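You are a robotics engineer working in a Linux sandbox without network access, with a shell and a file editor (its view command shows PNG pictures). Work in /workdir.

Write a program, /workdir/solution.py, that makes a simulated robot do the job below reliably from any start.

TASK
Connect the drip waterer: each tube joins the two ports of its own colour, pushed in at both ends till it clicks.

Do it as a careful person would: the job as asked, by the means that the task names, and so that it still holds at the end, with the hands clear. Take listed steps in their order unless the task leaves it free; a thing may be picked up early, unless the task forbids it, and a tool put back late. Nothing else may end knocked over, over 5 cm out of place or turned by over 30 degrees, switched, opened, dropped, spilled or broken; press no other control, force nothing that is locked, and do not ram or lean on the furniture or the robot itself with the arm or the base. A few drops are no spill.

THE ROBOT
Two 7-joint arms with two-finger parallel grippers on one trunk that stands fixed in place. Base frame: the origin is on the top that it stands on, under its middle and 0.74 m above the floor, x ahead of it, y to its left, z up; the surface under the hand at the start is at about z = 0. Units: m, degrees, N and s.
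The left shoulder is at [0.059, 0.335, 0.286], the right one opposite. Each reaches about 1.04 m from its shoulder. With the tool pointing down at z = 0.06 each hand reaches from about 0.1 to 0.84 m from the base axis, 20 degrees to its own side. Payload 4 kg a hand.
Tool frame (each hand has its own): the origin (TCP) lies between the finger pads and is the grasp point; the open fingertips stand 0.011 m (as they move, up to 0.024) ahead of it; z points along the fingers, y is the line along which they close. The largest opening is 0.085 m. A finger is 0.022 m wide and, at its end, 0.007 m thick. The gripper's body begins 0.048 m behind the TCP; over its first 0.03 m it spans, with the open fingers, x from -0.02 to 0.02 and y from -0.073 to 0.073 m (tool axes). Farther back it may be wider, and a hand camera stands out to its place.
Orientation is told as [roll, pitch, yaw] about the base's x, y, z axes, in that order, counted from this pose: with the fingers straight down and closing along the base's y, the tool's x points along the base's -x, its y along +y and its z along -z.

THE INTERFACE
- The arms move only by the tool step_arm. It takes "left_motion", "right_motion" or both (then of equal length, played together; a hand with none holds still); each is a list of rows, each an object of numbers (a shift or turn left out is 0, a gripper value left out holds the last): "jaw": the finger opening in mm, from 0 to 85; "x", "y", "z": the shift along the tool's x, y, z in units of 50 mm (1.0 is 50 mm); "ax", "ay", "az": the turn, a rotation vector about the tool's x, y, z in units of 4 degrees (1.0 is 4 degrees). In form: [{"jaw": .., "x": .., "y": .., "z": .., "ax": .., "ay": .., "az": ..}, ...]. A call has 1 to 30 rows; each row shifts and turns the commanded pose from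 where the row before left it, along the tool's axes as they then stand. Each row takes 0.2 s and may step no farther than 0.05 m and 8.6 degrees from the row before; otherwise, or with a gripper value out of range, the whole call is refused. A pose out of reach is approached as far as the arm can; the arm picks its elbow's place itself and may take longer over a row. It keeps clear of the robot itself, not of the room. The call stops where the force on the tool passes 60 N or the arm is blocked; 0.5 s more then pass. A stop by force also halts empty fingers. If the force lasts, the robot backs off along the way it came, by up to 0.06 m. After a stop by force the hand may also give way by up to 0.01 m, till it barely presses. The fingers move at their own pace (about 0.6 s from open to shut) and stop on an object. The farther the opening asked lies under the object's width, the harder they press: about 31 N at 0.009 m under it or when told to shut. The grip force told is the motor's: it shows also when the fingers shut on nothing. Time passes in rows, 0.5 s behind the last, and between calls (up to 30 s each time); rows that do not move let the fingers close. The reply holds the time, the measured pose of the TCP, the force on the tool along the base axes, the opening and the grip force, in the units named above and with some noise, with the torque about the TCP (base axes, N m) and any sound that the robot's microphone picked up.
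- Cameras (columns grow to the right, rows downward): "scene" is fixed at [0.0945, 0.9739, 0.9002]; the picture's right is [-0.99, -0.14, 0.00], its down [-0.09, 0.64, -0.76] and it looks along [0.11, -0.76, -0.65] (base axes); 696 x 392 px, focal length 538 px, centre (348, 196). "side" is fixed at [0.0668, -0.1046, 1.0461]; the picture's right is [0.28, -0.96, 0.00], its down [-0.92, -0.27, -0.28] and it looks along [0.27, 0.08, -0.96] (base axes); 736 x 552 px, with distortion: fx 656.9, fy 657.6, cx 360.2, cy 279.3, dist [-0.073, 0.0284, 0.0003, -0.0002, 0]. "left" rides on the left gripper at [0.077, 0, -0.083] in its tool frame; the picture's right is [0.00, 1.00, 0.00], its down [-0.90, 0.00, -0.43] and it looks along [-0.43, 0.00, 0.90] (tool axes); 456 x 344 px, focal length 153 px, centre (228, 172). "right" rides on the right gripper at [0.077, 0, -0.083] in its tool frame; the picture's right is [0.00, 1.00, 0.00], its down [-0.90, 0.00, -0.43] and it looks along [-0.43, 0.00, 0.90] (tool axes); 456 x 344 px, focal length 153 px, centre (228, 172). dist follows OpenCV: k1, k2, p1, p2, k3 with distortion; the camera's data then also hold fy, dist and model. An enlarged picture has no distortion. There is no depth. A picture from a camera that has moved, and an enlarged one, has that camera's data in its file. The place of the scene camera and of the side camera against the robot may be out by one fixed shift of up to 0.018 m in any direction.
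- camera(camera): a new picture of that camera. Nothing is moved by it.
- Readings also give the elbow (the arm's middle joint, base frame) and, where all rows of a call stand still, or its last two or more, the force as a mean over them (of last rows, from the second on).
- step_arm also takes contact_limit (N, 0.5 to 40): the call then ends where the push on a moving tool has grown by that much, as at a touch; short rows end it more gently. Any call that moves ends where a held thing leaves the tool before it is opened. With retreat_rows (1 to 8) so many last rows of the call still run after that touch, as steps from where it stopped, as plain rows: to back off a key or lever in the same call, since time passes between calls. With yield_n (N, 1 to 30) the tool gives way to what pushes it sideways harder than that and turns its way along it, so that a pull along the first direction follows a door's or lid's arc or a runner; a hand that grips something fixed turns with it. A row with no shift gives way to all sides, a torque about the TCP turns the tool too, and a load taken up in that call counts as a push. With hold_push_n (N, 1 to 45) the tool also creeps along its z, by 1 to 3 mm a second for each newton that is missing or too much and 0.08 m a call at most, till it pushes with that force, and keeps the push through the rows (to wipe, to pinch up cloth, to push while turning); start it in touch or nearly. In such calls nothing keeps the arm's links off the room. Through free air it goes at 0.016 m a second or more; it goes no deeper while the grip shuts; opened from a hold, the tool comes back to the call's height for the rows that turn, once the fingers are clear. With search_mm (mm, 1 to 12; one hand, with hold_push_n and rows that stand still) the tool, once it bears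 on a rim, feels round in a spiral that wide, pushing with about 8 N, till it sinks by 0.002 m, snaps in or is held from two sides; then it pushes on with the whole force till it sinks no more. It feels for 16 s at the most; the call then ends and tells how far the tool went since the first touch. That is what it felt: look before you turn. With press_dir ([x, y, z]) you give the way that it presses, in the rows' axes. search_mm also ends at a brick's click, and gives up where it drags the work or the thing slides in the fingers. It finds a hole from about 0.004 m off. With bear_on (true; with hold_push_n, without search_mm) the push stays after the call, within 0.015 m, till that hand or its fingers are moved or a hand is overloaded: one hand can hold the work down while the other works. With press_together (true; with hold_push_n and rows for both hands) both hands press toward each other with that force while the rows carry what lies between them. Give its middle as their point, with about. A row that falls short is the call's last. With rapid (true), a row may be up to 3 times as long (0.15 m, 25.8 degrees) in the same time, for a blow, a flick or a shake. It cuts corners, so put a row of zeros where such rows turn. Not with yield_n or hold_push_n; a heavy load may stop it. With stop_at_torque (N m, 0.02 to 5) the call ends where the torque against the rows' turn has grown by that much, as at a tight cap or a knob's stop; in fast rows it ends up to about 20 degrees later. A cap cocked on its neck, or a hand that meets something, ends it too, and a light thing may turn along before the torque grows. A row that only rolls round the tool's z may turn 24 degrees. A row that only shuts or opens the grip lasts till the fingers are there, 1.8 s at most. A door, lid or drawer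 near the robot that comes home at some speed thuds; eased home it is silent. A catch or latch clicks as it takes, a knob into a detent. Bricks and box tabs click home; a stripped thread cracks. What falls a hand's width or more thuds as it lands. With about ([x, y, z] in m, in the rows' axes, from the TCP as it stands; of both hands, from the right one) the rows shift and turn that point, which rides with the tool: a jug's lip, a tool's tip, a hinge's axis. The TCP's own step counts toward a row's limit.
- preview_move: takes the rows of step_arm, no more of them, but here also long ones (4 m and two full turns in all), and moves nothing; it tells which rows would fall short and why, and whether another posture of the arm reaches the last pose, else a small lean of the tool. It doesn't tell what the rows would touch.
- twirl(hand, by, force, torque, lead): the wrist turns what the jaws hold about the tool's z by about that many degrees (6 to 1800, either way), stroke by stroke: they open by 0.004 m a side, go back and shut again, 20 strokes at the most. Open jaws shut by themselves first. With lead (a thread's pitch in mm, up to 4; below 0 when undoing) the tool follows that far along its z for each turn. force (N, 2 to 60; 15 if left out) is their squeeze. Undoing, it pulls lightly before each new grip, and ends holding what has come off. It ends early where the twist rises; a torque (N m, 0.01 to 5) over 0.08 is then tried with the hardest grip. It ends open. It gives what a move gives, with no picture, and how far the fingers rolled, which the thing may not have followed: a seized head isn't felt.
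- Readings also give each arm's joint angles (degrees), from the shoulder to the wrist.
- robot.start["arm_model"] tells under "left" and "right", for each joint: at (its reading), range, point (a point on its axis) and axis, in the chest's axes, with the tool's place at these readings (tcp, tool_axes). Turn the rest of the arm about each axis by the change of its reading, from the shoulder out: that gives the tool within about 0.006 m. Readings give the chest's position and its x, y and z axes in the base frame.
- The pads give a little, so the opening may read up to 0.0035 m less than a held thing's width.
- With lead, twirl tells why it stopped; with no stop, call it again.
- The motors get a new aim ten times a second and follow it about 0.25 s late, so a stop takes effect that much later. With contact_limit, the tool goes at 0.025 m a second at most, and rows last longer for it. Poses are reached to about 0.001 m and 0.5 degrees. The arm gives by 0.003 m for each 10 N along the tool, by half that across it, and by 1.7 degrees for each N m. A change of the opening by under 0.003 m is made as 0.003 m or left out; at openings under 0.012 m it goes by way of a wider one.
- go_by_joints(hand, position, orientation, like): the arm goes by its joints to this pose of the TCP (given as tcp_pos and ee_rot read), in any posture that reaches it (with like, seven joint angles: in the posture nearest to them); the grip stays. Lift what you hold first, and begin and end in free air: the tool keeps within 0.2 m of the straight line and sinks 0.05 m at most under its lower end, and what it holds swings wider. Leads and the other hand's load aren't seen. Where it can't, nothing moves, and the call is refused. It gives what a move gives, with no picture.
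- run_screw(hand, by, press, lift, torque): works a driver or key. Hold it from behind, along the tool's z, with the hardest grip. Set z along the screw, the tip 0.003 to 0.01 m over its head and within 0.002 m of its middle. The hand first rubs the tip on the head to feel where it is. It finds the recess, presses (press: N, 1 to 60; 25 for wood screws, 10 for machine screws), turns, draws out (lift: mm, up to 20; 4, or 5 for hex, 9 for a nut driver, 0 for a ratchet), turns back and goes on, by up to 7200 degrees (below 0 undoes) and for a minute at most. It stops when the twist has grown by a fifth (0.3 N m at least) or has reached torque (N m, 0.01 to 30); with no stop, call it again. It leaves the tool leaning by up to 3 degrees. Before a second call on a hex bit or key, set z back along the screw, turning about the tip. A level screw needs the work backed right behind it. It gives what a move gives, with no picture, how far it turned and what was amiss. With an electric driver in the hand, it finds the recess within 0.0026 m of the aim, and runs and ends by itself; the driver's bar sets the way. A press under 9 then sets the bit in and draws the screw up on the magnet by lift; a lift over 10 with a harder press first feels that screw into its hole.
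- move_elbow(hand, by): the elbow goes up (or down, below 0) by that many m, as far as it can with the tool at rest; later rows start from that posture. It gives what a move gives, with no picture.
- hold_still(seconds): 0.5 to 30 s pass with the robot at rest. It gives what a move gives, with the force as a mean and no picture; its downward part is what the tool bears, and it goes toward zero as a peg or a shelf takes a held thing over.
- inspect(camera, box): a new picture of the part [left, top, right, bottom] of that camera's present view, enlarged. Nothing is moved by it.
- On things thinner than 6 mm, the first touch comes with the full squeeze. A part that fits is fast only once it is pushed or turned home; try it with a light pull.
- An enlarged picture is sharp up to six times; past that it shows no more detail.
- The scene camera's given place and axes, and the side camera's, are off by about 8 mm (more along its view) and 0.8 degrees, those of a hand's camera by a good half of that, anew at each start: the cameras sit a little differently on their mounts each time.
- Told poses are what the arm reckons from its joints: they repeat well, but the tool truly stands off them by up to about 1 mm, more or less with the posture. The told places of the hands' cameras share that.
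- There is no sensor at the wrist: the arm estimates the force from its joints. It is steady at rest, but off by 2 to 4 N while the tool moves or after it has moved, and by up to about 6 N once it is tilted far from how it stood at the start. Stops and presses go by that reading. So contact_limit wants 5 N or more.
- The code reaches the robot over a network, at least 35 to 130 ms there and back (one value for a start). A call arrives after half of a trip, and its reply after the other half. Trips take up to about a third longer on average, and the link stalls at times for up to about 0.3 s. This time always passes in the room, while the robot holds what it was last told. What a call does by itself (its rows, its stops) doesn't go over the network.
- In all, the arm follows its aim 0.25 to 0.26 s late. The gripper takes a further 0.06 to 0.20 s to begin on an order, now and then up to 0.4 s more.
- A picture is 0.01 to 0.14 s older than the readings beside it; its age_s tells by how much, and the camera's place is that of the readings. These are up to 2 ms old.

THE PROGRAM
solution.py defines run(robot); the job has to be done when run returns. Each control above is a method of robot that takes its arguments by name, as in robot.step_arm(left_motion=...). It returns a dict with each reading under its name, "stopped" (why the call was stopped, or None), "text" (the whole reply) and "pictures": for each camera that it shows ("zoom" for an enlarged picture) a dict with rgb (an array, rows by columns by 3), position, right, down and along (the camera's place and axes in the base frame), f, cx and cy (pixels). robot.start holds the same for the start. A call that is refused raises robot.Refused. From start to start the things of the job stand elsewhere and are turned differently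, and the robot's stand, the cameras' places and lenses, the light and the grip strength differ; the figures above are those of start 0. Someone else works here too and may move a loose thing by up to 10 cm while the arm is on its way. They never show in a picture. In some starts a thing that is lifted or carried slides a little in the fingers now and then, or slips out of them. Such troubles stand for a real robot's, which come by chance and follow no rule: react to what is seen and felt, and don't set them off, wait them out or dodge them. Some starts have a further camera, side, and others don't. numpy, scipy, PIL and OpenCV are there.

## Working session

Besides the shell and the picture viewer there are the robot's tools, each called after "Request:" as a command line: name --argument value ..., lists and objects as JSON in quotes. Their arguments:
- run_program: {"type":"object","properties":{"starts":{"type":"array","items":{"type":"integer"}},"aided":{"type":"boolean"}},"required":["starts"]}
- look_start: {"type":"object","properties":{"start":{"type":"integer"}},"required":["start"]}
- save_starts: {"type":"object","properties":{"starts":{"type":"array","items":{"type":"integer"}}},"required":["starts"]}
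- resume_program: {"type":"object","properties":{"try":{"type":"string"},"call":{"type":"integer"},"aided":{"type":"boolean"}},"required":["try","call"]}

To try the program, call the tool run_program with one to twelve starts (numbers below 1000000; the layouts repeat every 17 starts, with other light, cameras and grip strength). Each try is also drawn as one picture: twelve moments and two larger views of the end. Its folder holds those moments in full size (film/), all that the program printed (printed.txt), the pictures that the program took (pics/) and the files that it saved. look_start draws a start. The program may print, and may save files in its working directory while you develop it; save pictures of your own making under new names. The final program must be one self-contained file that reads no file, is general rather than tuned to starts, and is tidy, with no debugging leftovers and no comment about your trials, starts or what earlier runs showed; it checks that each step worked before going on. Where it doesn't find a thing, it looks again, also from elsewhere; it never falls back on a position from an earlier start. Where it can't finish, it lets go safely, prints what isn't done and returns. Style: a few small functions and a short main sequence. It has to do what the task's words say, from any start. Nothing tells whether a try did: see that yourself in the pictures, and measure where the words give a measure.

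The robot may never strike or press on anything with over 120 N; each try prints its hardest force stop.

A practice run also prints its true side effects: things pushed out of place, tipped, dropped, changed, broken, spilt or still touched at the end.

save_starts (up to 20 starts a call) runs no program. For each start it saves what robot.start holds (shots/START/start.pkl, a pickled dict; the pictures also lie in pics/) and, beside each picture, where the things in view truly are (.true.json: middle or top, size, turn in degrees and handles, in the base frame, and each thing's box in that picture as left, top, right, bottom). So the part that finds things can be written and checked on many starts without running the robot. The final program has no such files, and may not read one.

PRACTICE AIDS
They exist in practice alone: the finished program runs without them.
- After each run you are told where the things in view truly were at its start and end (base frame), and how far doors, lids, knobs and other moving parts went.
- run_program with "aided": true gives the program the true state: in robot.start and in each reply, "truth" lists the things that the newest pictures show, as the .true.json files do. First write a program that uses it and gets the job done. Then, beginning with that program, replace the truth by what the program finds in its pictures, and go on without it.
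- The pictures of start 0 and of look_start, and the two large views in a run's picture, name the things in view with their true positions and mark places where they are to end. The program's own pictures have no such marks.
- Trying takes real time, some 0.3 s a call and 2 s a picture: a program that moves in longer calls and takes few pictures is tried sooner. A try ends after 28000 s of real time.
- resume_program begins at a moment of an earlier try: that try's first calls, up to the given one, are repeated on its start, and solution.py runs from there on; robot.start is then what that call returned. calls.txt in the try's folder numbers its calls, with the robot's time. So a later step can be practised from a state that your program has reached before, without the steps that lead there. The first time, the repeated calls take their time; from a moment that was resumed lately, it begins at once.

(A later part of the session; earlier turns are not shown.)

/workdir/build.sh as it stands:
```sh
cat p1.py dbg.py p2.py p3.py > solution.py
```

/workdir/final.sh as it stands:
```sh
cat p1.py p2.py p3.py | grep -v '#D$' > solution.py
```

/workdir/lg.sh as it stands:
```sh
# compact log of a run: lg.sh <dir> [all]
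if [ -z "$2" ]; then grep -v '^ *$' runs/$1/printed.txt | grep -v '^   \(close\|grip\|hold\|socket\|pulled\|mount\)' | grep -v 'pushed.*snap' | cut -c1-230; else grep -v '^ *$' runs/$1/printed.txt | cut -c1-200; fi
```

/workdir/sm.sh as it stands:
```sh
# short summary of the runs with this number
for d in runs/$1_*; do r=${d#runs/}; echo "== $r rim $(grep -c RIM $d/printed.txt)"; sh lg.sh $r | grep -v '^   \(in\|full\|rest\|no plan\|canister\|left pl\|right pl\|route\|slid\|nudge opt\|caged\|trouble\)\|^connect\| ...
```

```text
                                                                                                                                                                                                                                                                                                                                                                                                                                                                                                                                                                                                                                                                                                                                                                                                                                                                                                                                                                                                                                                                                                                                                                                                                                                                                                                                                                                                                                                                                                                                                                                                                                                                                                                                                                                                                                                                                                                                      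                                                                                                                                                                                                                                                                                                                                                                                                                                                                                                                                                                                                                   
Every tube has clicked home at both ends.

start 167: the program ran to its end; ended at 827 s after 532 calls; force stops 0; side effects: none; picture: runs/048_start167/film.png
truly, at the start (base frame, m): red tube middle [0.233, -0.074, 0.003]; red coupler middle [0.228, 0.206, 0.007], turned -1.0 degrees; red coupler middle [0.239, -0.353, 0.007], turned -1.0 degrees; blue tube middle [0.358, 0.051, 0.005]; blue coupler middle [0.307, 0.295, 0.007], turned 4.0 degrees; blue coupler middle [0.435, -0.185, 0.008], turned 116.0 degrees; green tube middle [0.287, -0.077, 0.004]; green coupler middle [0.318, 0.104, 0.007], turned -11.0 degrees; green coupler middle [0.256, -0.259, 0.007], turned -11.0 degrees; yellow tube middle [0.371, -0.204, 0.004]; yellow coupler middle [0.423, -0.059, 0.007], turned -31.0 degrees; yellow coupler middle [0.32, -0.35, 0.007], turned -23.0 degrees; white tube middle [0.434, 0.264, 0.004]; white coupler middle [0.413, 0.407, 0.007], turned 7.0 degrees; white coupler middle [0.454, 0.121, 0.007], turned 7.0 degrees; water canister middle [0.596, 0.158, 0.083], turned -89.0 degrees
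truly, at the end (base frame, m): red tube middle [0.367, 0.141, 0.017]; red coupler middle [0.474, 0.349, 0.036], turned -80.0 degrees; red coupler middle [0.469, -0.055, 0.036], turned 25.0 degrees; blue tube middle [0.368, 0.115, 0.014]; blue coupler middle [0.488, 0.27, 0.036], turned 105.0 degrees; blue coupler middle [0.469, -0.015, 0.036], turned 82.0 degrees; green tube middle [0.387, -0.212, 0.024]; green coupler middle [0.469, -0.095, 0.035], turned -171.0 degrees; green coupler middle [0.466, -0.32, 0.036], turned -87.0 degrees; yellow tube middle [0.388, -0.194, 0.02]; yellow coupler middle [0.47, -0.135, 0.036], turned -116.0 degrees; yellow coupler middle [0.464, -0.24, 0.036], turned -88.0 degrees; white tube middle [0.397, 0.085, 0.027]; white coupler middle [0.47, 0.156, 0.036], turned -89.0 degrees; white coupler middle [0.469, 0.025, 0.036], turned 95.0 degrees
                                                                                                                                                                                                                                                                                                                                                                                                                                                                                                                                                                                                                                                                                                                                                                                                                                                                                                                                                                                                                                                                                                                                                                                                                                                                                                                                                                                                                                                                                                                                                                  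                                                                                                                                                                                                                                                                                                                                                                                                                                                                                                                                                                                                                                                                                                                                                                                                                                                                                                                                                                                       
Every tube has clicked home at both ends.

start 168: the program ran to its end; ended at 899 s after 614 calls; force stops 0; side effects: none; picture: runs/048_start168/film.png
truly, at the start (base frame, m): red tube middle [0.262, 0.133, 0.005]; red coupler middle [0.296, 0.41, 0.007], turned -9.0 degrees; red coupler middle [0.226, -0.144, 0.007], turned -11.0 degrees; blue tube middle [0.249, -0.068, 0.003]; blue coupler middle [0.209, 0.178, 0.007], turned 5.0 degrees; blue coupler middle [0.278, -0.315, 0.007], turned 8.0 degrees; green tube middle [0.377, -0.2, 0.004]; green coupler middle [0.439, -0.029, 0.007], turned -13.0 degrees; green coupler middle [0.318, -0.372, 0.007], turned -9.0 degrees; yellow tube middle [0.375, -0.187, 0.006]; yellow coupler middle [0.379, -0.032, 0.007], turned -8.0 degrees; yellow coupler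 middle [0.378, -0.341, 0.007], turned 146.0 degrees; white tube middle [0.354, 0.209, 0.004]; white coupler middle [0.357, 0.354, 0.007], turned -3.0 degrees; white coupler middle [0.35, 0.065, 0.007], turned -3.0 degrees; silver dragon planter middle [0.512, -0.278, 0.077], turned -105.0 degrees
truly, at the end (base frame, m): red tube middle [0.392, 0.141, 0.017]; red coupler middle [0.525, 0.345, 0.036], turned -77.0 degrees; red coupler middle [0.469, -0.055, 0.036], turned -89.0 degrees; blue tube middle [0.4, 0.123, 0.015]; blue coupler middle [0.548, 0.268, 0.036], turned 108.0 degrees; blue coupler middle [0.469, -0.015, 0.036], turned 79.0 degrees; green tube middle [0.365, -0.188, 0.018]; green coupler middle [0.469, -0.095, 0.036], turned -123.0 degrees; green coupler middle [0.429, -0.297, 0.036], turned -104.0 degrees; yellow tube middle [0.378, -0.173, 0.024]; yellow coupler middle [0.469, -0.135, 0.036], turned 96.0 degrees; yellow coupler middle [0.449, -0.22, 0.036], turned -104.0 degrees; white tube middle [0.397, 0.08, 0.025]; white coupler middle [0.47, 0.148, 0.036], turned -91.0 degrees; white coupler middle [0.469, 0.025, 0.036], turned 8.0 degrees
                                                                                                                                                                                                                                                                                                                                                                                                                                                                                                                                                                                                                                                                                                                                                                                                                                                                                                                                                                                                                                                                                                                                                                                                                                                      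                                                                                                                                                                                                                                                                                                                                                                                                                                                                                                                                                                                                                                                                                                                                                                                                                                                                                                                                                                                                                                                                                                                                                                                                                                                                                                   
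Every tube has clicked home at both ends.

start 170: the program ran to its end; ended at 728 s after 495 calls; force stops 0; side effects: none; picture: runs/048_start170/film.png
truly, at the start (base frame, m): red tube middle [0.183, 0.018, 0.003]; red coupler middle [0.209, 0.297, 0.007], turned -7.0 degrees; red coupler middle [0.157, -0.26, 0.007], turned -7.0 degrees; blue tube middle [0.265, -0.01, 0.003]; blue coupler middle [0.286, 0.239, 0.007], turned -7.0 degrees; blue coupler middle [0.244, -0.258, 0.007], turned -7.0 degrees; green tube middle [0.349, -0.223, 0.004]; green coupler middle [0.324, -0.04, 0.007], turned 6.0 degrees; green coupler middle [0.375, -0.406, 0.007], turned 6.0 degrees; yellow tube middle [0.407, -0.216, 0.004]; yellow coupler middle [0.365, -0.067, 0.007], turned 15.0 degrees; yellow coupler middle [0.449, -0.365, 0.007], turned 15.0 degrees; white tube middle [0.346, 0.234, 0.004]; white coupler middle [0.293, 0.368, 0.007], turned 20.0 degrees; white coupler middle [0.398, 0.099, 0.007], turned 20.0 degrees; black velvet planter middle [0.537, 0.32, 0.077], turned -78.0 degrees
truly, at the end (base frame, m): red tube middle [0.354, 0.136, 0.017]; red coupler middle [0.454, 0.343, 0.036], turned -78.0 degrees; red coupler middle [0.469, -0.055, 0.036], turned 23.0 degrees; blue tube middle [0.358, 0.115, 0.015]; blue coupler middle [0.471, 0.265, 0.036], turned -79.0 degrees; blue coupler middle [0.469, -0.015, 0.036], turned -35.0 degrees; green tube middle [0.403, -0.221, 0.024]; green coupler middle [0.469, -0.095, 0.036], turned -78.0 degrees; green coupler middle [0.492, -0.331, 0.036], turned -78.0 degrees; yellow tube middle [0.4, -0.196, 0.023]; yellow coupler middle [0.469, -0.135, 0.036], turned -44.0 degrees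; yellow coupler middle [0.475, -0.253, 0.036], turned 98.0 degrees; white tube middle [0.411, 0.09, 0.027]; white coupler middle [0.496, 0.151, 0.036], turned -100.0 degrees; white coupler middle [0.469, 0.025, 0.036], turned 28.0 degrees
                                                                                                                                                                                                                                                                                                                                                                                                                                                                                                                                                                                                                                                                                                                                                                                                                                                                                                                                                                                                                                                                                                                                                                                                                                                                                                                                                                                                                                                                                                                                                                                                                                                                                                                                                                                                                                                                                                                                                                                                                                                                                                                                                                                                                                                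                                                                                                                                                                                                                                                                                                         
Every tube has clicked home at both ends.

start 182: the program ran to its end; ended at 1194 s after 806 calls; force stops 0; side effects: none; picture: runs/048_start182/film.png
truly, at the start (base frame, m): red tube middle [0.249, 0.138, 0.004]; red coupler middle [0.246, 0.416, 0.007], turned 4.0 degrees; red coupler middle [0.261, -0.138, 0.007], turned 30.0 degrees; blue tube middle [0.252, -0.029, 0.003]; blue coupler middle [0.287, 0.213, 0.007], turned 1.0 degrees; blue coupler middle [0.215, -0.27, 0.007], turned -2.0 degrees; green tube middle [0.376, -0.071, 0.004]; green coupler middle [0.338, 0.109, 0.007], turned 8.0 degrees; green coupler middle [0.417, -0.251, 0.007], turned 10.0 degrees; yellow tube middle [0.341, -0.188, 0.004]; yellow coupler middle [0.276, -0.05, 0.007], turned 31.0 degrees; yellow coupler middle [0.375, -0.338, 0.007], turned 3.0 degrees; white tube middle [0.373, 0.227, 0.004]; white coupler middle [0.349, 0.37, 0.007], turned 8.0 degrees; white coupler middle [0.396, 0.085, 0.007], turned 8.0 degrees; water canister middle [0.578, 0.129, 0.083], turned -103.0 degrees
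truly, at the end (base frame, m): red tube middle [0.382, 0.149, 0.016]; red coupler middle [0.49, 0.36, 0.036], turned 99.0 degrees; red coupler middle [0.469, -0.055, 0.036], turned -86.0 degrees; blue tube middle [0.372, 0.132, 0.015]; blue coupler middle [0.494, 0.28, 0.036], turned 98.0 degrees; blue coupler middle [0.469, -0.015, 0.036], turned 51.0 degrees; green tube middle [0.408, -0.223, 0.024]; green coupler middle [0.469, -0.095, 0.036], turned -172.0 degrees; green coupler middle [0.494, -0.338, 0.036], turned -86.0 degrees; yellow tube middle [0.4, -0.21, 0.029]; yellow coupler middle [0.469, -0.135, 0.036], turned 101.0 degrees; yellow coupler middle [0.487, -0.258, 0.036], turned -85.0 degrees; white tube middle [0.392, 0.093, 0.026]; white coupler middle [0.455, 0.158, 0.036], turned -104.0 degrees; white coupler middle [0.469, 0.025, 0.036], turned 90.0 degrees
                                                                                                                                                                                                                                                                                                                                                                                                                                                                                                                                                                                                                                                                                                                                                                                                                                                                                                                                                                                                                                                                                                                                                                                                                                                                                                                                                                                                                                                                                                                                                                   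                                                                                                                                                                                                                                                                                                                                                                                                                                                                                                                                                                                                                                                                                                                                                                                                                                                                                                                                                                                      
Every tube has clicked home at both ends.
```

```bash
cd /workdir; sh final.sh; sh sm.sh 048; grep -c MORE runs/048_*/printed.txt; grep -h -A3 MORE runs/048_*/printed.txt | cut -c1-100
```

```text
== 048_start156 rim 0
shift yellow [ 0.2939 -0.0437] 97 left [ 0.2939 -0.0437] [97.  0.  0.] 22 0.0051
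   again 4.4 0.78 0
   anew 0.9 0.88 16.1
shift red [0.2274 0.3431] 88 left [0.2274 0.3431] [88. 20. 15.] 22 0
== 048_start157 rim 0
shift white [0.3738 0.2462] 89 left [0.3738 0.2462] [89.  0.  0.] 22 0.0051
   down [ 1.5269 -4.1575  4.0451] [ 2.2 -0.9  2.7]
Setback: the fingers met something on their way down
shift white [0.3212 0.2176] 107 left [0.3212 0.2176] [107.  10.   0.] 22 0.0051
Setback: the coupler has got away from between the fingers
   pushed [-1.3  0.3  0.3] [-4.6  0.3 -0.7] None
   pushed [-1.8 -0.4  0.4] [-3.3  0.8  2.1] None
Setback: the white coupler did not click home
   pushed [ 0.3  0.4 -0.6] [-5.1  0.5 -1.7] None
   pushed [-0.4 -0.2 -0.1] [-3.8  0.  -0.4] None
Setback: the white coupler did not click home
shift blue [ 0.3779 -0.1874] -75 right [ 0.3779 -0.1874] [-75.   0.   0.] 22 0.0051
Setback: the coupler has got away from between the fingers
shift white [0.2708 0.1644] 82 right [0.2708 0.1644] [-98.   0.   0.] 22 0.0051
== 048_start158 rim 0
shift white [0.4346 0.1147] -83 right [0.4346 0.1147] [-83.   0.  15.] 22 0
Setback: the left arm found no way: it found no way there; nothing moved
== 048_start159 rim 0
== 048_start162 rim 0
shift yellow [ 0.4338 -0.1195] 98 left [ 0.4338 -0.1195] [ 98.  10. -15.] 22 0
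     > stopped in row 1 (left hand): the held thing left the tool; the commanded pose i None [ 0.4276 -0.1278 
Setback: the tube is caught or has slipped out
Not done: the yellow tube is not plugged into the pump; the yellow tube is not plugged into the right planter.
== 048_start163 rim 0
shift yellow [ 0.3624 -0.1033] 98 left [ 0.3624 -0.1033] [98.  0.  0.] 22 0.0051
   again 13.8 0.6 0
   anew -2.7 0.51 39.1
Setback: the coupler does not sit well in the fingers
shift yellow [ 0.3982 -0.0884] 52 left [ 0.3982 -0.0884] [52.  0.  0.] 22 0.0051
   again 9.7 0.75 0
   anew 10.4 0.66 18.8
Setback: the coupler does not sit well in the fingers
shift green [ 0.4011 -0.021 ] 83 left [ 0.4011 -0.021 ] [83. 10.  0.] 22 0.0051
shift red [0.2472 0.3869] 90 left [0.2472 0.3869] [90. 10. 15.] 22 0
== 048_start164 rim 0
shift yellow [0.4382 0.0759] 97 left [0.4382 0.0759] [97.  0.  0.] 22 0
   pushed [-2.7  0.6  0.9] [-2.5  2.8  0.1] None
   pushed [-2.2  1.1  1. ] [-5.4 -0.6  1.6] None
Setback: the yellow coupler did not click home
shift yellow [ 0.4873 -0.2256] -4 right [ 0.4873 -0.2256] [-4.  0.  0.] 22 0.0051
shift blue [ 0.4028 -0.1549] -80 right [ 0.3927 -0.1009] [-75.  10.   0.] 13 0
shift red [0.1839 0.3441] 94 right [0.1839 0.3441] [-266.   20.   15.] 22 0
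== 048_start166 rim 2
== 048_start167 rim 0
shift green [ 0.2559 -0.2557] -101 left [ 0.2559 -0.2557] [259.  10.   0.] 22 0.0051
== 048_start168 rim 0
shift blue [ 0.2887 -0.1397] -114 right [ 0.2887 -0.1397] [-114.   10.    0.] 22 0.0051
   down [0.4956 1.7835 9.2545] [0.9 0.6 3.2]
Setback: the fingers met something on their way down
shift blue [ 0.2876 -0.139 ] -111 right [ 0.2876 -0.139 ] [-111.    0.    0.] 22 0.0051
   down [-0.2431  0.6206  9.3   ] [ 1.7 -2.   2.5]
Setback: the fingers met something on their way down
shift blue [ 0.2876 -0.1389] -110 right [0.3422 0.0165] [-105.    0.    0.] 13 0
shift blue [ 0.2868 -0.0662] -96 right [ 0.2868 -0.0662] [-96.   0.   0.] 22 0.0051
shift green [ 0.4392 -0.0346] 40 right [ 0.4142 -0.0588] [-125.  -10.    0.] 13 0
== 048_start170 rim 0
== 048_start182 rim 0
shift yellow [ 0.2795 -0.0606] 121 left [ 0.2795 -0.0606] [121.  10.   0.] 22 0.0051
   again 11.6 0.6 0
   anew 17.3 0.49 14.6
Setback: the coupler does not sit well in the fingers
shift blue [ 0.2485 -0.1166] -106 right [ 0.2485 -0.1166] [-106.   10.    0.] 22 0.0051
   down [0.8461 1.1336 5.5545] [0.  0.4 1. ]
Setback: the fingers met something on their way down
shift blue [ 0.2462 -0.1177] -106 right [ 0.2462 -0.1177] [-106.   10.    0.] 22 0.0051
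   down [0.6535 1.3608 4.8545] [ 0.3 -0.8  0.2]
Setback: the fingers met something on their way down
shift blue [ 0.2461 -0.1174] -106 left [0.279 0.003] [74.  0.  0.] 13 0
shift blue [ 0.273  -0.0805] -103 right [ 0.273  -0.0805] [-103.    0.    0.] 22 0.0051
   again 5.3 0.7 0
   anew 5.0 0.72 17.1
shift green [ 0.417  -0.2524] -76 right [ 0.4083 -0.2185] [-76.  10.   0.] 13 0
shift green [ 0.3996 -0.2819] -108 right [ 0.4105 -0.2487] [-108.    0.    0.] 13 0
   down [2.2573 0.9666 5.7   ] [3.7 0.  3.9]
Setback: the fingers met something on their way down
shift green [ 0.4    -0.2861] -99 right [ 0.4    -0.2861] [-99.  10.   0.] 22 0.0051
runs/048_start156/printed.txt:0
runs/048_start157/printed.txt:8
runs/048_start158/printed.txt:1
runs/048_start159/printed.txt:1
runs/048_start162/printed.txt:0
runs/048_start163/printed.txt:0
runs/048_start164/printed.txt:4
runs/048_start166/printed.txt:0
runs/048_start167/printed.txt:0
runs/048_start168/printed.txt:0
runs/048_start170/printed.txt:1
runs/048_start182/printed.txt:0
   full [-1.5  0.1  0.4] [-15.7   1.5  -1.4] MORE
   full [-0.5  0.2  1. ] [-23.    2.8  -1.4] MORE
   pushed [-1.3  0.3  0.3] [-4.6  0.3 -0.7] None
   pulled 0.1 3.1
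   hold [ 0.2  0.2 -0.1 -1.9  1.1] 0.59
--
   full [-1.9 -0.5  0.8] [-15.5   2.5   1.8] MORE
   full [-1.1 -0.5  1.3] [-22.3   3.7   0. ] MORE
   pushed [-1.8 -0.4  0.4] [-3.3  0.8  2.1] None
   pulled 0.1 3.4
   trouble: the white coupler did not click home
--
   full [-0.2  0.3  0. ] [-11.9   0.8  -5. ] MORE
   full [0.7 0.3 0.2] [-19.1   0.2  -5.3] MORE
   pushed [ 0.3  0.4 -0.6] [-5.1  0.5 -1.7] None
   pulled 1.7 0.5
   hold [-0.2  0.8 -0.2  0.3  1. ] 0.62
--
   full [-0.6 -0.1  0.3] [-11.9  -0.1  -2.7] MORE
   full [-0.2 -0.   0.4] [-19.3   0.   -2.3] MORE
   pushed [-0.4 -0.2 -0.1] [-3.8  0.  -0.4] None
   pulled 1.3 2.5
   trouble: the white coupler did not click home
--
   full [-2.2 -0.4  1. ] [-15.9   3.1   1.8] MORE
   full [ 1.6 -0.1  1.2] [-17.5   2.    0.8] 
   pushed [ 1.3 -0.1  0.7] [-8.  -0.4  3.5] snap
   pulled -0.1 1.0
--
   full [-2.3  0.2  1.6] [-16.9  -2.7  -2.2] MORE
   full [2.  0.2 1.8] [-18.1  -2.6  -3.9] 
   pushed [1.3 0.4 1.2] [-6.2 -3.6 -2.6] snap
   pulled 0.1 0.1
--
   full [-4.1 -0.3  1.4] [-15.6   1.1   1.3] MORE
   full [-2.2  0.7  1.9] [-18.5   3.8  -3. ] MORE
   pushed [-2.7  0.6  0.9] [-2.5  2.8  0.1] None
   pulled 0.1 4.4
   hold [ 0.  -0.1 -0.2  1.   0.1] 0.83
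--
   full [-4.5 -0.2  1.8] [-18.7   0.6   1.8] MORE
   full [-1.9  0.8  1.9] [-19.8   2.2   0.5] MORE
   pushed [-2.2  1.1  1. ] [-5.4 -0.6  1.6] None
   pulled 0.2 3.5
   trouble: the yellow coupler did not click home
--
   full [-2.3 -0.2 -0.1] [-12.3   3.2   0.6] MORE
   full [ 1.4 -0.3  0. ] [-11.6   2.1  -1.1] 
   pushed [ 1.2 -0.2 -0.3] [-0.6 -1.9 -2.8] snap
   pulled 0.1 4.3
```

```bash
cd /workdir; sh lg.sh 048_start162 all | grep -v '^   \(close\|hold\|socket\|in\|full\|pulled\|pushed\)' | cut -c1-200; grep "held thing" runs/048_start162/printed.txt
```

```text
   mount [ 0.0008  0.0003  0.0035 -0.0102  0.0077 -0.002   0.4792 -0.0547  0.0815] 25 0.0002740160825930767
   canister at [0.487  0.1371 5.5643] was None 
   left planter at [ 0.492   0.303  22.9077] was None 
   right planter at [ 0.4886 -0.2791 -9.8282] was None 
   no plan for yellow [ 0.4338 -0.1195] 98 pump left  None
   no plan for yellow [ 0.4769 -0.4253] -82 right planter right  None
   no plan for yellow [ 0.4338 -0.1195] 98 pump right  None
   no plan for yellow [ 0.4769 -0.4253] -82 right planter left  None
   rest at [ 0.4  -0.12] 98
shift yellow [ 0.4338 -0.1195] 98 left [ 0.4338 -0.1195] [ 98.  10. -15.] 22 0
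   grip 0.0148 [-0.1  0.1 -0.3] [-1.  -0.3  1. ]
     > stopped in row 1 (left hand): the held thing left the tool; the commanded pose i None [ 0.4276 -0.1278  0.0477] [-1.1  0.1 -3. ] 76.7
Setback: the tube is caught or has slipped out
   no plan for yellow [ 0.4349 -0.1205] 100 pump left crowded None
   no plan for yellow [ 0.4766 -0.4252] -83 right planter right  None
   no plan for yellow [ 0.4349 -0.1205] 100 pump right crowded None
   no plan for yellow [ 0.4766 -0.4252] -83 right planter left  None
connect white [0.4286 0.3087] to canister left [82. 28.  0.]
   grip 0.0148 [-0.3 -0.  -0.1] [-1.7  0.  -0.8]
connect white [ 0.3465 -0.0605] to pump right [-78.  16.   0.]
   mount [ 0.0017 -0.003  -0.0065  0.005  -0.0169  0.0008  0.4785 -0.0544  0.0399] 25 0.000668881027585633
   grip 0.0148 [-0.3  0.3  0.1] [ 1.9 -1.1  1. ]
   no plan for yellow [ 0.4763 -0.4235] -83 right planter right  None
   no plan for yellow [ 0.4346 -0.1191] 101 pump left crowded None
   no plan for yellow [ 0.4763 -0.4235] -83 right planter left  None
   no plan for yellow [ 0.4346 -0.1191] 101 pump right crowded None
connect blue [ 0.263  -0.1468] to pump right [-93.  16.   0.]
   grip 0.0148 [-0.1 -0.4 -0.1] [ 1.7 -1.5  0.7]
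connect blue [0.2903 0.3432] to left planter left [85. 16.  8.]
   grip 0.0151 [ 0.5 -0.4 -0.1] [ 0.5 -1.1 -0.9]
   no plan for yellow [ 0.4344 -0.1204] 102 pump left crowded None
   no plan for yellow [ 0.4764 -0.4251] -82 right planter right  None
   no plan for yellow [ 0.4344 -0.1204] 102 pump right crowded None
   no plan for yellow [ 0.4764 -0.4251] -82 right planter left  None
connect green [ 0.2955 -0.0323] to pump left [102.  16.   0.]
   grip 0.0148 [ 0.2  0.6 -0.2] [ 0.2 -0.7  0.2]
connect green [ 0.3643 -0.3875] to right planter right [-75.  22.  -8.]
   grip 0.0151 [ 0.2  0.7 -0. ] [ 2.3 -2.4  2.5]
   no plan for yellow [ 0.4761 -0.423 ] -82 right planter right  None
   no plan for yellow [ 0.4365 -0.1214] 96 pump left crowded None
   no plan for yellow [ 0.4761 -0.423 ] -82 right planter left  None
   no plan for yellow [ 0.4365 -0.1214] 96 pump right crowded None
   no plan for red [ 0.2053 -0.3233] -95 pump right  None
connect red [0.2472 0.231 ] to left planter left [86. 28.  0.]
   grip 0.0148 [ 0.2 -0.2  0. ] [-1.6 -1.8 -0.7]
connect red [ 0.2338 -0.149 ] to pump right [-105.   28.    0.]
   grip 0.0148 [ 0.  -0.2  0.3] [ 2.3 -1.2  0.9]
   no plan for yellow [ 0.4766 -0.4234] -82 right planter right  None
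   no plan for yellow [ 0.4362 -0.1218] 97 pump left crowded None
   no plan for yellow [ 0.4766 -0.4234] -82 right planter left  None
   no plan for yellow [ 0.4362 -0.1218] 97 pump right crowded None
   no plan for yellow [ 0.4375 -0.1235] 93 pump left crowded None
   no plan for yellow [ 0.4766 -0.4251] -82 right planter right  None
   no plan for yellow [ 0.4375 -0.1235] 93 pump right crowded None
   no plan for yellow [ 0.4766 -0.4251] -82 right planter left  None
   no plan for yellow [ 0.4764 -0.4232] -83 right planter right  None
   no plan for yellow [ 0.4364 -0.1218] 98 pump left crowded None
   no plan for yellow [ 0.4764 -0.4232] -83 right planter left  None
   no plan for yellow [ 0.4364 -0.1218] 98 pump right crowded None
   right planter at [ 0.4904 -0.2795 -7.5004] was [ 0.4886 -0.2791 -9.8282] 
Not done: the yellow tube is not plugged into the pump; the yellow tube is not plugged into the right planter.
     > stopped in row 1 (left hand): the held thing left the tool; the commanded pose i None [ 0.4276 -0.1278  0.0477] [-1.1  0.1 -3. ] 76.7
```

```bash
cd /workdir; sh lg.sh 048_start157 all | cut -c1-140 | head -120
```

```text
   mount [ 0.0017 -0.0027 -0.0042 -0.0014  0.0039 -0.0056  0.4786 -0.0554 -0.0603] 25 0.0005282039995013453
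   canister at [ 0.4398  0.1499 -5.2079] was None 
   left planter at [ 0.4308  0.3158 15.7616] was None 
   right planter at [ 0.4788 -0.2924 -0.0186] was None 
connect yellow [0.417  0.0263] to pump left [91. 16. -8.]
   close [ 0.1272 -1.7441] 0.4 0.96
   grip 0.0151 [ 0.   0.3 -0.3] [ 0.5 -0.8  0.9]
   hold [-0.3  0.8 -0.8  5.1 -0.4] 0.85
   hold [-0.6 -1.4  0.3  3.6 -0.4] 0.79
   socket [ 0.   0.  -0.5] 0.99 1.0
   in [-7.7 -0.9 -0.1] [-3.6 -0.7  0.5] 
   full [ 1.2 -0.7  0.1] [-10.    0.4   0.8] 
   pushed [ 1.  -0.7 -0.1] [-4.9  0.3  2.1] snap
   pulled 0.1 0.1
connect yellow [ 0.4014 -0.3028] to right planter right [-100.   16.    8.]
   mount [ 0.0033  0.0006 -0.0014 -0.0015 -0.0077 -0.0055  0.48   -0.0552  0.0004] 20 0.00036918616821421526
   close [1.3657 0.0796] -6.2 0.97
   grip 0.0156 [ 0.4 -0.3 -0.7] [0.3 1.2 1.8]
   hold [-0.5 -0.6  1.2 -5.5  1.4] 0.81
   hold [-0.   0.1 -1.3 -4.3  0.2] 0.82
   socket [ 0.  -1.  -0.5] 0.95 1.0
   in [-7.2  0.4  0. ] [-6.5  1.8  2.7] 
   full [0.7 0.3 0.2] [-13.3   3.    0.8] 
   pushed [ 0.5  0.3 -0.1] [-8.3  3.4  2.6] snap
   pulled 0.1 0.3
connect white [0.3368 0.1033] to pump right [-101.   28.    0.]
   close [-0.8893 -1.5917] 1.7 0.97
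   grip 0.0148 [ 0.5 -0.2  0. ] [-0.1  0.5  2.5]
   hold [-0.4 -0.9  1.   0.4  0.5] 0.78
   hold [ 0.  -0.4 -0.7  0.4 -0. ] 0.72
   socket [-0.    0.25 -0.25] 0.91 1.0
   in [-7.   0.4  0.1] [-5.3 -0.1  2.3] 
   full [-0.   0.4  0.5] [-11.2  -1.   -3.1] 
   pushed [-0.3  0.4  0.2] [-6.9 -1.2  1.6] snap
   pulled 0.1 0.9
   no plan for white [0.3738 0.2462] 89 canister left crowded None
   no plan for white [0.3738 0.2462] 89 canister right crowded None
   rest at [0.32 0.2 ] 89
shift white [0.3738 0.2462] 89 left [0.3738 0.2462] [89.  0.  0.] 22 0.0051
   close [-2.9098 -0.249 ] -3.4 0.92
   grip 0.0161 [-0.3 -0.2 -0.1] [-0.7 -0.4  0. ]
connect white [0.32 0.2 ] to canister left [89. 28.  0.] regrip
     > stopped in row 1 (left hand): the force on the tool changed by as much as was as None [0.3199 0.2004 0.0295] [-1.2  0.   1.5] 319.7
   caged 10.8 0.1 10 0.78
     > stopped in row 5 (left hand): the force on the tool changed by as much as was as None [0.3215 0.1941 0.0314] [ 2.2 -0.8  2.6] 323.8
   down [ 1.5269 -4.1575  4.0451] [ 2.2 -0.9  2.7]
Setback: the fingers met something on their way down
   no plan for white [0.3212 0.2176] 107 canister left crowded None
   no plan for white [0.3212 0.2176] 107 canister right crowded None
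   rest at [0.3  0.14] 107
shift white [0.3212 0.2176] 107 left [0.3212 0.2176] [107.  10.   0.] 22 0.0051
   close [-0.933  -0.6473] -2.6 0.94
   grip 0.0148 [-0.3 -0.2 -0.2] [-0.6 -0.9  0.6]
connect white [0.3  0.14] to canister left [107.  28.   0.] regrip
   caged 23.1 3.8 21 0.72
Setback: the coupler has got away from between the fingers
connect white [0.2847 0.1846] to canister left [135.  28.   0.]
   close [-1.1268  0.2839] -5.0 0.9
   grip 0.0151 [ 0.5 -0.5  0.2] [ 1.8 -1.   0.4]
   hold [ 0.4 -1.1 -0.9 -3.4  6.3] 0.68
   hold [-0.8  0.7  0.6 -2.8  0.1] 0.57
   socket [ 0.   -1.25 -1.25] 0.9 1.0
   in [-5.5 -0.  -0.1] [-2.1 -0.3  0. ] 
   full [-1.5  0.1  0.4] [-15.7   1.5  -1.4] MORE
   full [-0.5  0.2  1. ] [-23.    2.8  -1.4] MORE
   pushed [-1.3  0.3  0.3] [-4.6  0.3 -0.7] None
   pulled 0.1 3.1
   hold [ 0.2  0.2 -0.1 -1.9  1.1] 0.59
   socket [ 0.   -1.25 -1.  ] 0.91 1.0
   in [-6.  -0.2  0.3] [-0.8  0.3  1.8] 
   full [-1.9 -0.5  0.8] [-15.5   2.5   1.8] MORE
   full [-1.1 -0.5  1.3] [-22.3   3.7   0. ] MORE
   pushed [-1.8 -0.4  0.4] [-3.3  0.8  2.1] None
   pulled 0.1 3.4
   trouble: the white coupler did not click home
   rest at [0.34 0.04] -5
     > stopped in row 4 (left hand): the force on the tool changed by as much as was as None [0.3303 0.0413 0.0327] [0.  1.8 3.4] 475.2
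Setback: the white coupler did not click home
   no plan for white [0.3105 0.1919] 73 canister right  None
connect white [0.3105 0.1919] to canister left [73. 28.  0.]
   close [-0.806  -0.9657] -5.3 0.9
   grip 0.0148 [-0.6 -0.6 -0.1] [ 0.5 -0.8  2.1]
   hold [-0.7 -0.  -0.5  0.3 -1.8] 0.72
   hold [-0.6 -0.3  0.1  0.9  0.3] 0.63
   socket [ 0.  -1.  -1.5] 0.92 1.0
   in [-5.8 -0.1  0.5] [-2.5  0.8 -0.4] 
   full [-0.2  0.3  0. ] [-11.9   0.8  -5. ] MORE
   full [0.7 0.3 0.2] [-19.1   0.2  -5.3] MORE
   pushed [ 0.3  0.4 -0.6] [-5.1  0.5 -1.7] None
   pulled 1.7 0.5
   hold [-0.2  0.8 -0.2  0.3  1. ] 0.62
   socket [ 0.  -1.  -1.5] 0.93 1.0
   in [-5.5  0.1 -0.8] [0.6 1.  1.3] 
   full [-0.6 -0.1  0.3] [-11.9  -0.1  -2.7] MORE
   full [-0.2 -0.   0.4] [-19.3   0.   -2.3] MORE
   pushed [-0.4 -0.2 -0.1] [-3.8  0.  -0.4] None
   pulled 1.3 2.5
   trouble: the white coupler did not click home
   rest at [0.36 0.08] -5
Setback: the white coupler did not click home
connect blue [0.3118 0.2797] to left planter left [90. 22.  0.]
   close [-0.6447 -0.622 ] 1.9 0.95
   grip 0.0151 [0.3 0.3 0. ] [-0.3  0.1  1.1]
   hold [-0.7 -0.7 -0.5  2.1  0.2] 0.81
   hold [-0.3 -0.6  0.2  1.7  0.1] 0.79
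   socket [ 0.   -1.   -1.25] 0.91 1.0
   in [-6.9 -0.7  0.1] [-3.9 -0.9  0.6] 
   full [ 1.1 -0.3  0.2] [-10.7  -2.1  -1.6] 
   pushed [ 0.9 -0.3 -0.2] [-5.3 -0.4  2.2] snap
   pulled 0.2 3.4
   no plan for blue [ 0.3779 -0.1874] -75 pump right crowded None
   no plan for blue [ 0.3779 -0.1874] -75 pump left crowded None
   rest at [ 0.36 -0.08] -75
shift blue [ 0.3779 -0.1874] -75 right [ 0.3779 -0.1874] [-75.   0.   0.] 22 0.0051
   close [-0.341  -0.1321] 0.7 0.95
   grip 0.0151 [-0.5 -0.2 -0.2] [0.7 0.3 1.8]
connect blue [ 0.36 -0.08] to pump right [-75.  16.   0.] regrip
   caged 20.7 5.5 22 0.81
Setback: the coupler has got away from between the fingers
connect blue [ 0.3724 -0.1103] to pump right [-50.  16.   0.]
```

```bash
cd /workdir; sh lg.sh 048_start164 all | cut -c1-140 | head -75; sh build.sh; python tools_run.py runs/048_start162 3 0 1 2 3 4 5 -3 -2 -1; sh final.sh
```

```text
   mount [-0.001   0.0012 -0.0064 -0.0033 -0.001   0.004   0.4793 -0.055  -0.0861] 25 0.00017297539137072678
   canister at [0.5099 0.1502 3.1199] was None 
   left planter at [0.4809 0.3137 0.0168] was None 
   right planter at [ 0.5171 -0.2735 -6.5446] was None 
   no plan for yellow [0.4382 0.0759] 97 pump left  None
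   no plan for yellow [ 0.4824 -0.2313] -74 right planter right  None
   no plan for yellow [0.4382 0.0759] 97 pump right  None
   no plan for yellow [ 0.4824 -0.2313] -74 right planter left  None
   rest at [0.32 0.04] 97
shift yellow [0.4382 0.0759] 97 left [0.4382 0.0759] [97.  0.  0.] 22 0
   close [-0.1643 -2.3398] 1.3 0.96
   grip 0.0148 [-0.1  0.3 -0.3] [ 0.  -0.9  0.8]
connect yellow [0.32 0.04] to pump left [97. 16.  0.] regrip
   caged 2.0 1.3 1 0.86
   grip 0.0148 [-0.2  0.2  0.4] [ 0.  -1.2 -1.6]
   hold [-0.4 -0.7  0.4  0.8  0.2] 0.88
   hold [ 0.4  1.  -0.3 -0.2  0.1] 0.85
   socket [ 0.    0.   -0.25] 0.99 1.0
   in [-7.6 -0.  -0.2] [-6.7  1.6  0.1] 
   full [ 0.1 -0.1 -0. ] [-12.1   4.2  -1.4] 
   pushed [ 0.  -0.1 -0.2] [-7.1  2.7 -0.3] snap
   pulled 0.3 0.1
connect yellow [ 0.4869 -0.2248] to right planter right [-10.  28.   0.]
   mount [-0.0032 -0.0048 -0.0002 -0.0042 -0.0032 -0.0006  0.4792 -0.055   0.0568] 20 0.00025410821645897137
   close [-3.4909  1.032 ] -3.3 0.97
   grip 0.0148 [0.7 0.1 0. ] [-0.6 -0.3 -0.8]
   hold [ 0.2 -0.5 -0.2 -0.3  6.8] 0.71
   hold [ 0.1  0.1  0.1 -0.4  0.2] 0.83
   socket [ 0.   0.  -0.5] 0.75 1.0
     > stopped in row 7 (right hand): the force on the tool changed by as much as was a None [ 0.4877 -0.2274  0.0554] [-2.5 -0.6  5.8] 226.
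   in [-8.4 -0.3  0.7] [-2.5 -0.6  5.8] 
   full [-4.1 -0.3  1.4] [-15.6   1.1   1.3] MORE
   full [-2.2  0.7  1.9] [-18.5   3.8  -3. ] MORE
   pushed [-2.7  0.6  0.9] [-2.5  2.8  0.1] None
   pulled 0.1 4.4
   hold [ 0.  -0.1 -0.2  1.   0.1] 0.83
   socket [-0.    0.75  0.  ] 0.83 1.0
     > stopped in row 8 (right hand): the force on the tool changed by as much as was a None [ 0.4897 -0.2267  0.0556] [-4.5 -0.4  0.6] 246.
   in [-8.3 -0.2  1. ] [-4.5 -0.4  0.6] 
   full [-4.5 -0.2  1.8] [-18.7   0.6   1.8] MORE
   full [-1.9  0.8  1.9] [-19.8   2.2   0.5] MORE
   pushed [-2.2  1.1  1. ] [-5.4 -0.6  1.6] None
   pulled 0.2 3.5
   trouble: the yellow coupler did not click home
Setback: the yellow coupler did not click home
   right planter at [ 0.52   -0.2715 -7.8808] was [ 0.5171 -0.2735 -6.5446] 
   no plan for yellow [ 0.4873 -0.2256] -4 right planter right crowded None
   no plan for yellow [ 0.4873 -0.2256] -4 right planter left crowded None
   rest at [ 0.38 -0.16] -4
shift yellow [ 0.4873 -0.2256] -4 right [ 0.4873 -0.2256] [-4.  0.  0.] 22 0.0051
   close [-4.4215  0.8778] -3.5 0.96
   grip 0.0148 [ 0.6 -0.1 -0.4] [-1.1  0.8 -0.6]
connect yellow [ 0.38 -0.16] to right planter right [-4. 10.  0.] regrip
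   caged 0.2 -1.6 0 0.87
   grip 0.0152 [ 0.5 -0.6 -0.2] [0.6 1.3 0.1]
   hold [-0.6 -0.1 -0.1 -5.  -2.8] 0.88
   hold [-0.1 -0.5  0.1 -4.7  0.1] 0.89
   socket [ 0.  -0.5 -1.5] 0.9 1.0
   in [-7.8  0.  -1.3] [-4.9  2.2 -1.3] 
   full [ 1.5 -0.1 -0.9] [-12.4   3.7  -1.3] 
   pushed [ 1.4 -0.1 -1. ] [-6.2  2.2 -1.7] snap
   pulled 0.2 1.1
connect green [ 0.452  -0.4183] to right planter right [-83.  22.   0.]
   close [-2.4043  0.3441] -1.0 0.94
   grip 0.0148 [-0.1 -0.2  0. ] [-1.2 -0.3  0.2]
   hold [-0.6 -0.  -0.9 -0.7 -0.1] 0.75
   hold [ 0.2 -0.3  0.5  1.4 -0.2] 0.76
   socket [ 0.   -0.75 -1.  ] 0.82 1.0
   in [-7.4  0.1 -0.1] [-3.9  1.6  2.6] 
   full [0.9 0.1 0.5] [-8.3  4.6 -1.9] 
   pushed [0.8 0.2 0.2] [-3.7  2.4 -0.8] snap
   pulled 0.2 4.3
connect green [ 0.4157 -0.0101] to pump left [76. 16. -8.]
   close [-1.3374 -0.5103] -0.8 0.94
   grip 0.0152 [-0.1  0.4 -0.6] [-0.9  0.8  0.5]
```

View /workdir/tmp/a.png

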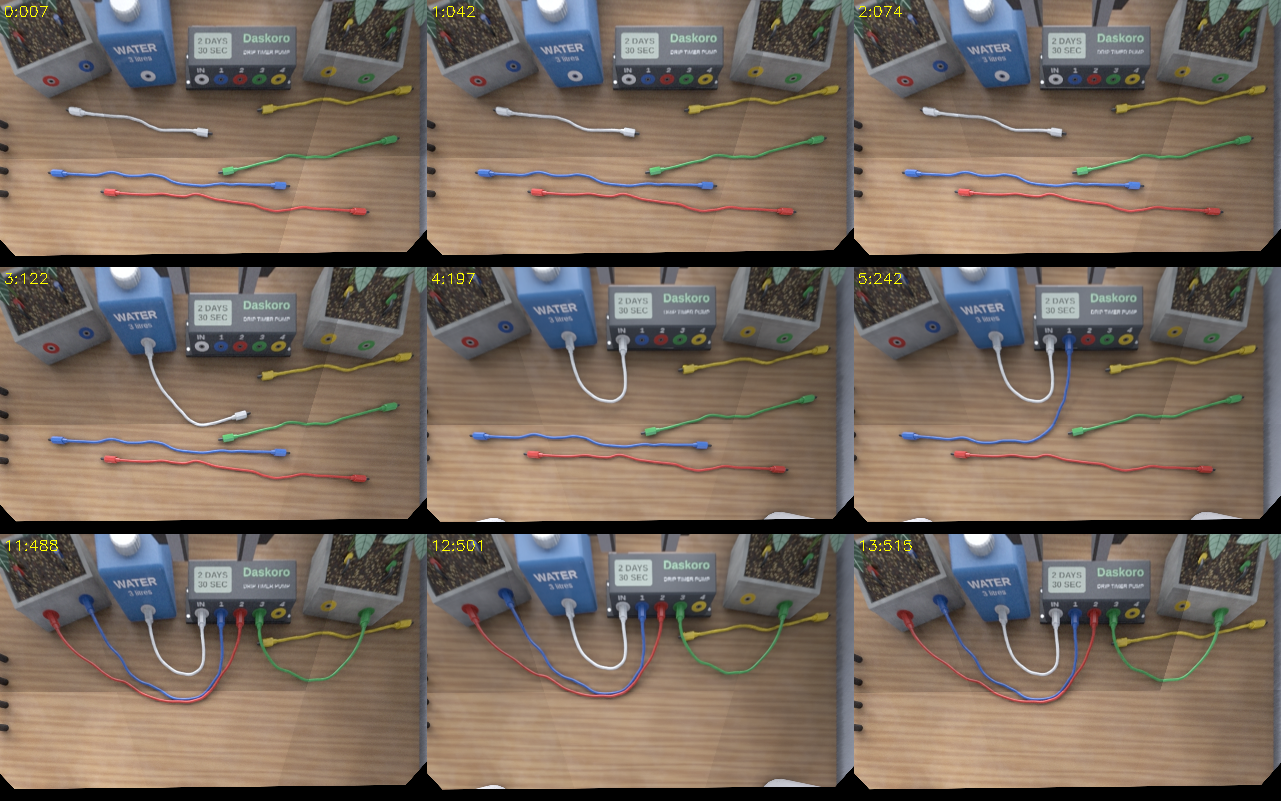

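```bash
cd /workdir; cat > t_calls.py <<'E'
import sys,re
for d in sys.argv[1:]:
    L=[l.split() for l in open(f'runs/{d}/calls.txt')]
    s=''.join({'inspect':'i','step_arm':'s','hold_still':'h','go_by_joints':'g'}.get(l[3],'?') for l in L)
    print(d,[(m.start()+1,m.group(0)) for m in re.finditer(r'(?<=[^i])iishs+i?',s)])
E
python t_calls.py 048_start157 048_start164 042_start169 048_start158 048_start159 048_start170; grep -n "MORE\|^connect" runs/048_start15[89]/printed.txt runs/048_start170/printed.txt | grep -B1 MORE | cut -c1-130
```

```text
048_start157 [(59, 'iishssssssss'), (127, 'iishssssssss'), (168, 'iishssssssss'), (283, 'iishssssssi'), (297, 'iishssssssi'), (343, 'iishssssssi'), (357, 'iishssssssi'), (402, 'iishssssssss'), (479, 'iishssssssss'), (520, 'iishssssssss'), (564, 'iishssssssss'), (604, 'iishssssssss'), (648, 'iishssssssss'), (750, 'iishssssssss')]
048_start164 [(72, 'iishssssssss'), (137, 'iishssssssi'), (151, 'iishssssssi'), (209, 'iishssssssss'), (250, 'iishssssssss'), (294, 'iishssssssss'), (336, 'iishssssssss'), (379, 'iishssssssss'), (423, 'iishssssssss'), (495, 'iishssssssss'), (536, 'iishssssssss'), (616, 'iishssssssss')]
042_start169 [(147, 'iishssssssss'), (202, 'iishssssssss'), (242, 'iishssssssss'), (288, 'iishsssssss'), (328, 'iishssssssss'), (424, 'iishssssssss'), (467, 'iishssssssss'), (511, 'iishsssssss'), (552, 'iishssssssss'), (597, 'iishsssssi'), (613, 'iishsssssi'), (659, 'iishssssssss')]
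048_start158 [(59, 'iishssssssss'), (124, 'iishssssssss'), (175, 'iishssssssss'), (219, 'iishssssssss'), (259, 'iishssssssss'), (303, 'iishsssssssss'), (346, 'iishssssssss'), (389, 'iishssssssss'), (462, 'iishssssssss'), (508, 'iishssssssss')]
048_start159 [(59, 'iishssssssss'), (124, 'iishssssssss'), (164, 'iishssssssss'), (208, 'iishssssssss'), (248, 'iishssssssss'), (293, 'iishssssssss'), (334, 'iishssssssss'), (378, 'iishssssssss'), (419, 'iishsssssssss'), (466, 'iishssssssss')]
048_start170 [(61, 'iishsssssssss'), (128, 'iishssssssss'), (168, 'iishssssssss'), (213, 'iishssssssss'), (253, 'iishssssssss'), (298, 'iishssssssss'), (339, 'iishssssssss'), (385, 'iishssssssss'), (426, 'iishssssssss'), (471, 'iishssssssss')]
runs/048_start158/printed.txt:67:connect yellow [ 0.3261 -0.355 ] to right planter right [-86.  22.  -8.]
runs/048_start158/printed.txt:74:   full [-2.2 -0.4  1. ] [-15.9   3.1   1.8] MORE
--
runs/048_start159/printed.txt:86:connect red [0.2009 0.2929] to left planter left [88. 28.  8.]
runs/048_start159/printed.txt:93:   full [-2.3  0.2  1.6] [-16.9  -2.7  -2.2] MORE
--
runs/048_start170/printed.txt:5:connect yellow [ 0.3639 -0.0695] to pump left [108.  16.   0.]
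runs/048_start170/printed.txt:12:   full [-2.3 -0.2 -0.1] [-12.3   3.2   0.6] MORE
```

```bash
cd /workdir; cat > tmp/rock.py <<'E'
import numpy as np
from scipy.spatial.transform import Rotation
def run(robot):
    r = robot.start
    name = min(("left", "right"), key=lambda h: r[h + "_tcp_pos"][2])
    axes = Rotation.from_euler("xyz", r[name + "_ee_rot"], degrees=True).as_matrix() @ np.diag([-1.0, 1, -1])
    yaw = np.radians(r[name + "_ee_rot"][2]); ahead = np.array([np.cos(yaw), np.sin(yaw), 0]); side = np.array([-ahead[1], ahead[0], 0]); up = np.array([0, 0, 1.0])
    F = np.array([ahead, side, up])
    stem = np.array([0, 0, 0.0225]) + axes.T @ ahead * 0.019
    def tell(tag, r):
        a = Rotation.from_euler("xyz", r[name + "_ee_rot"], degrees=True).as_matrix() @ np.diag([-1.0, 1, -1])
        p = np.array(r[name + "_tcp_pos"]) + a @ stem
        tell.p0 = getattr(tell, "p0", p)
        print(tag, np.round(F @ (p - tell.p0) * 1000, 1), r[name + "_ee_rot"], np.round(F @ r[name + "_force"], 1), np.round(F @ r[name + "_torque"], 2), r.get("heard"), r["stopped"])
        return r.get("heard")
    tell("start", robot.hold_still(seconds=0.5))
    for label, axis in ("nose down", side), ("yaw left", up):
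        total = 0
        for d in 1.5, 1.5, 1.5, -4.5, -1.5, -1.5, -1.5, 4.5:
            total += d
            row = dict(zip(("ax", "ay", "az"), (axes.T @ axis * d / 4).tolist()))
            if tell(f"{label} {total}", robot.step_arm(**{name + "_motion": [row]}, about=stem.tolist())):
                return
E
cp tmp/rock.py solution.py
```

```text
(no output)
```

Request:
resume_program --try "048_start157" --call 290

```text
start 157: the program ran to its end; ended at 453 s after 17 calls; force stops 0; side effects: dw tube white a is still touched; picture: runs/049_start157/film.png
truly, at the start (base frame, m): red tube middle [0.235, -0.008, 0.003]; red coupler middle [0.217, 0.271, 0.007], turned 2.0 degrees; red coupler middle [0.252, -0.287, 0.007], turned 1.0 degrees; blue tube middle [0.395, 0.083, 0.006]; blue coupler middle [0.329, 0.317, 0.008], turned 117.0 degrees; blue coupler middle [0.447, -0.156, 0.008], turned 112.0 degrees; green tube middle [0.347, -0.22, 0.004]; green coupler middle [0.305, -0.041, 0.007], turned 12.0 degrees; green coupler middle [0.391, -0.4, 0.007], turned 12.0 degrees; yellow tube middle [0.412, -0.128, 0.004]; yellow coupler middle [0.417, 0.026, 0.007], turned 1.0 degrees; yellow coupler middle [0.408, -0.282, 0.007], turned -1.0 degrees; white tube middle [0.366, 0.242, 0.004]; white coupler middle [0.384, 0.383, 0.007], turned 0.0 degrees; white coupler middle [0.335, 0.102, 0.007], turned -9.0 degrees; water canister middle [0.554, 0.139, 0.083], turned -95.0 degrees
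truly, at the end (base frame, m): red tube middle [0.235, -0.008, 0.003]; red coupler middle [0.217, 0.271, 0.007], turned 2.0 degrees; red coupler middle [0.252, -0.287, 0.007], turned 1.0 degrees; blue tube middle [0.352, 0.032, 0.008]; blue coupler middle [0.321, 0.279, 0.007], turned 177.0 degrees; blue coupler middle [0.373, -0.216, 0.008], turned 21.0 degrees; green tube middle [0.345, -0.219, 0.004]; green coupler middle [0.304, -0.038, 0.007], turned 6.0 degrees; green coupler middle [0.39, -0.398, 0.007], turned 7.0 degrees; yellow tube middle [0.395, -0.19, 0.019]; yellow coupler middle [0.469, -0.135, 0.036], turned -85.0 degrees; yellow coupler middle [0.468, -0.253, 0.036], turned 90.0 degrees; white tube middle [0.379, 0.076, 0.023]; white coupler middle [0.424, 0.15, 0.039], turned -74.0 degrees; white coupler middle [0.469, 0.025, 0.036], turned 86.0 degrees; water canister middle [0.554, 0.139, 0.083], turned -95.0 degrees
start [0. 0. 0.] [27.1, -25.7, -18.4] [-22.7  -4.5  -1.4] [-0.38  0.34  0.06] None None
nose down 1.5 [ 0.1 -0.1 -0.1] [27.0, -24.4, -18.3] [-22.3  -5.7  -2.8] [-0.12  0.27  0.02] None None
nose down 3.0 [ 0.2 -0.1 -0.1] [27.2, -22.7, -18.2] [-19.5  -4.3  -3.4] [-0.29  0.38 -0.11] None None
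nose down 4.5 [ 0.2 -0.1  0. ] [27.3, -21.0, -18.5] [-20.6  -4.   -4. ] [-0.26  0.23  0.01] None None
nose down 0.0 [ 0.7 -0.3  0.3] [27.4, -25.4, -18.3] [-21.5  -3.9  -3.6] [-0.13  0.3   0.08] None None
nose down -1.5 [ 0.8 -0.1  0.2] [27.1, -27.2, -18.6] [-20.1  -4.3  -3.6] [0.02 0.25 0.15] None None
nose down -3.0 [1.  0.1 0.6] [27.1, -28.5, -18.4] [-20.3  -3.5  -3.4] [-0.23  0.32  0.23] None None
nose down -4.5 [1.9 0.1 0.5] [27.4, -30.1, -18.5] [-18.1  -3.6  -3.1] [-0.07  0.28  0.09] None None
nose down 0.0 [1.9 0.1 0.5] [27.3, -26.1, -18.4] [-18.3  -3.7  -3.2] [-0.36  0.31  0.1 ] None None
yaw left 1.5 [2.  0.2 0.4] [27.0, -26.0, -17.0] [-19.2  -3.4  -3.4] [-0.26  0.15  0.04] None None
yaw left 3.0 [ 2.1 -0.   0.4] [27.2, -26.1, -15.7] [-17.5  -2.1  -3.5] [-0.21  0.08 -0.09] None None
yaw left 4.5 [ 2.3 -0.   0.4] [27.0, -25.8, -14.1] [-19.2  -2.8  -2.9] [-0.27  0.11 -0.05] None None
yaw left 0.0 [ 2.  -0.1  0.4] [27.1, -25.9, -18.3] [-17.4  -3.7  -2.6] [-0.18  0.39  0.13] None None
yaw left -1.5 [1.6 0.2 0.3] [27.0, -26.1, -20.0] [-17.6  -5.   -3.6] [-0.19  0.31  0.04] None None
yaw left -3.0 [ 1.7 -0.1  0.2] [27.3, -25.9, -21.5] [-18.4  -4.4  -2.8] [-0.15  0.34  0.07] None None
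yaw left -4.5 [1.5 0.1 0.5] [27.3, -26.0, -23.0] [-18.3  -4.5  -3. ] [-0.09  0.27  0.2 ] None None
yaw left 0.0 [ 1.9 -0.1  0.5] [27.1, -25.9, -18.2] [-16.3  -3.2  -2.7] [-0.14  0.41  0.09] None None
```

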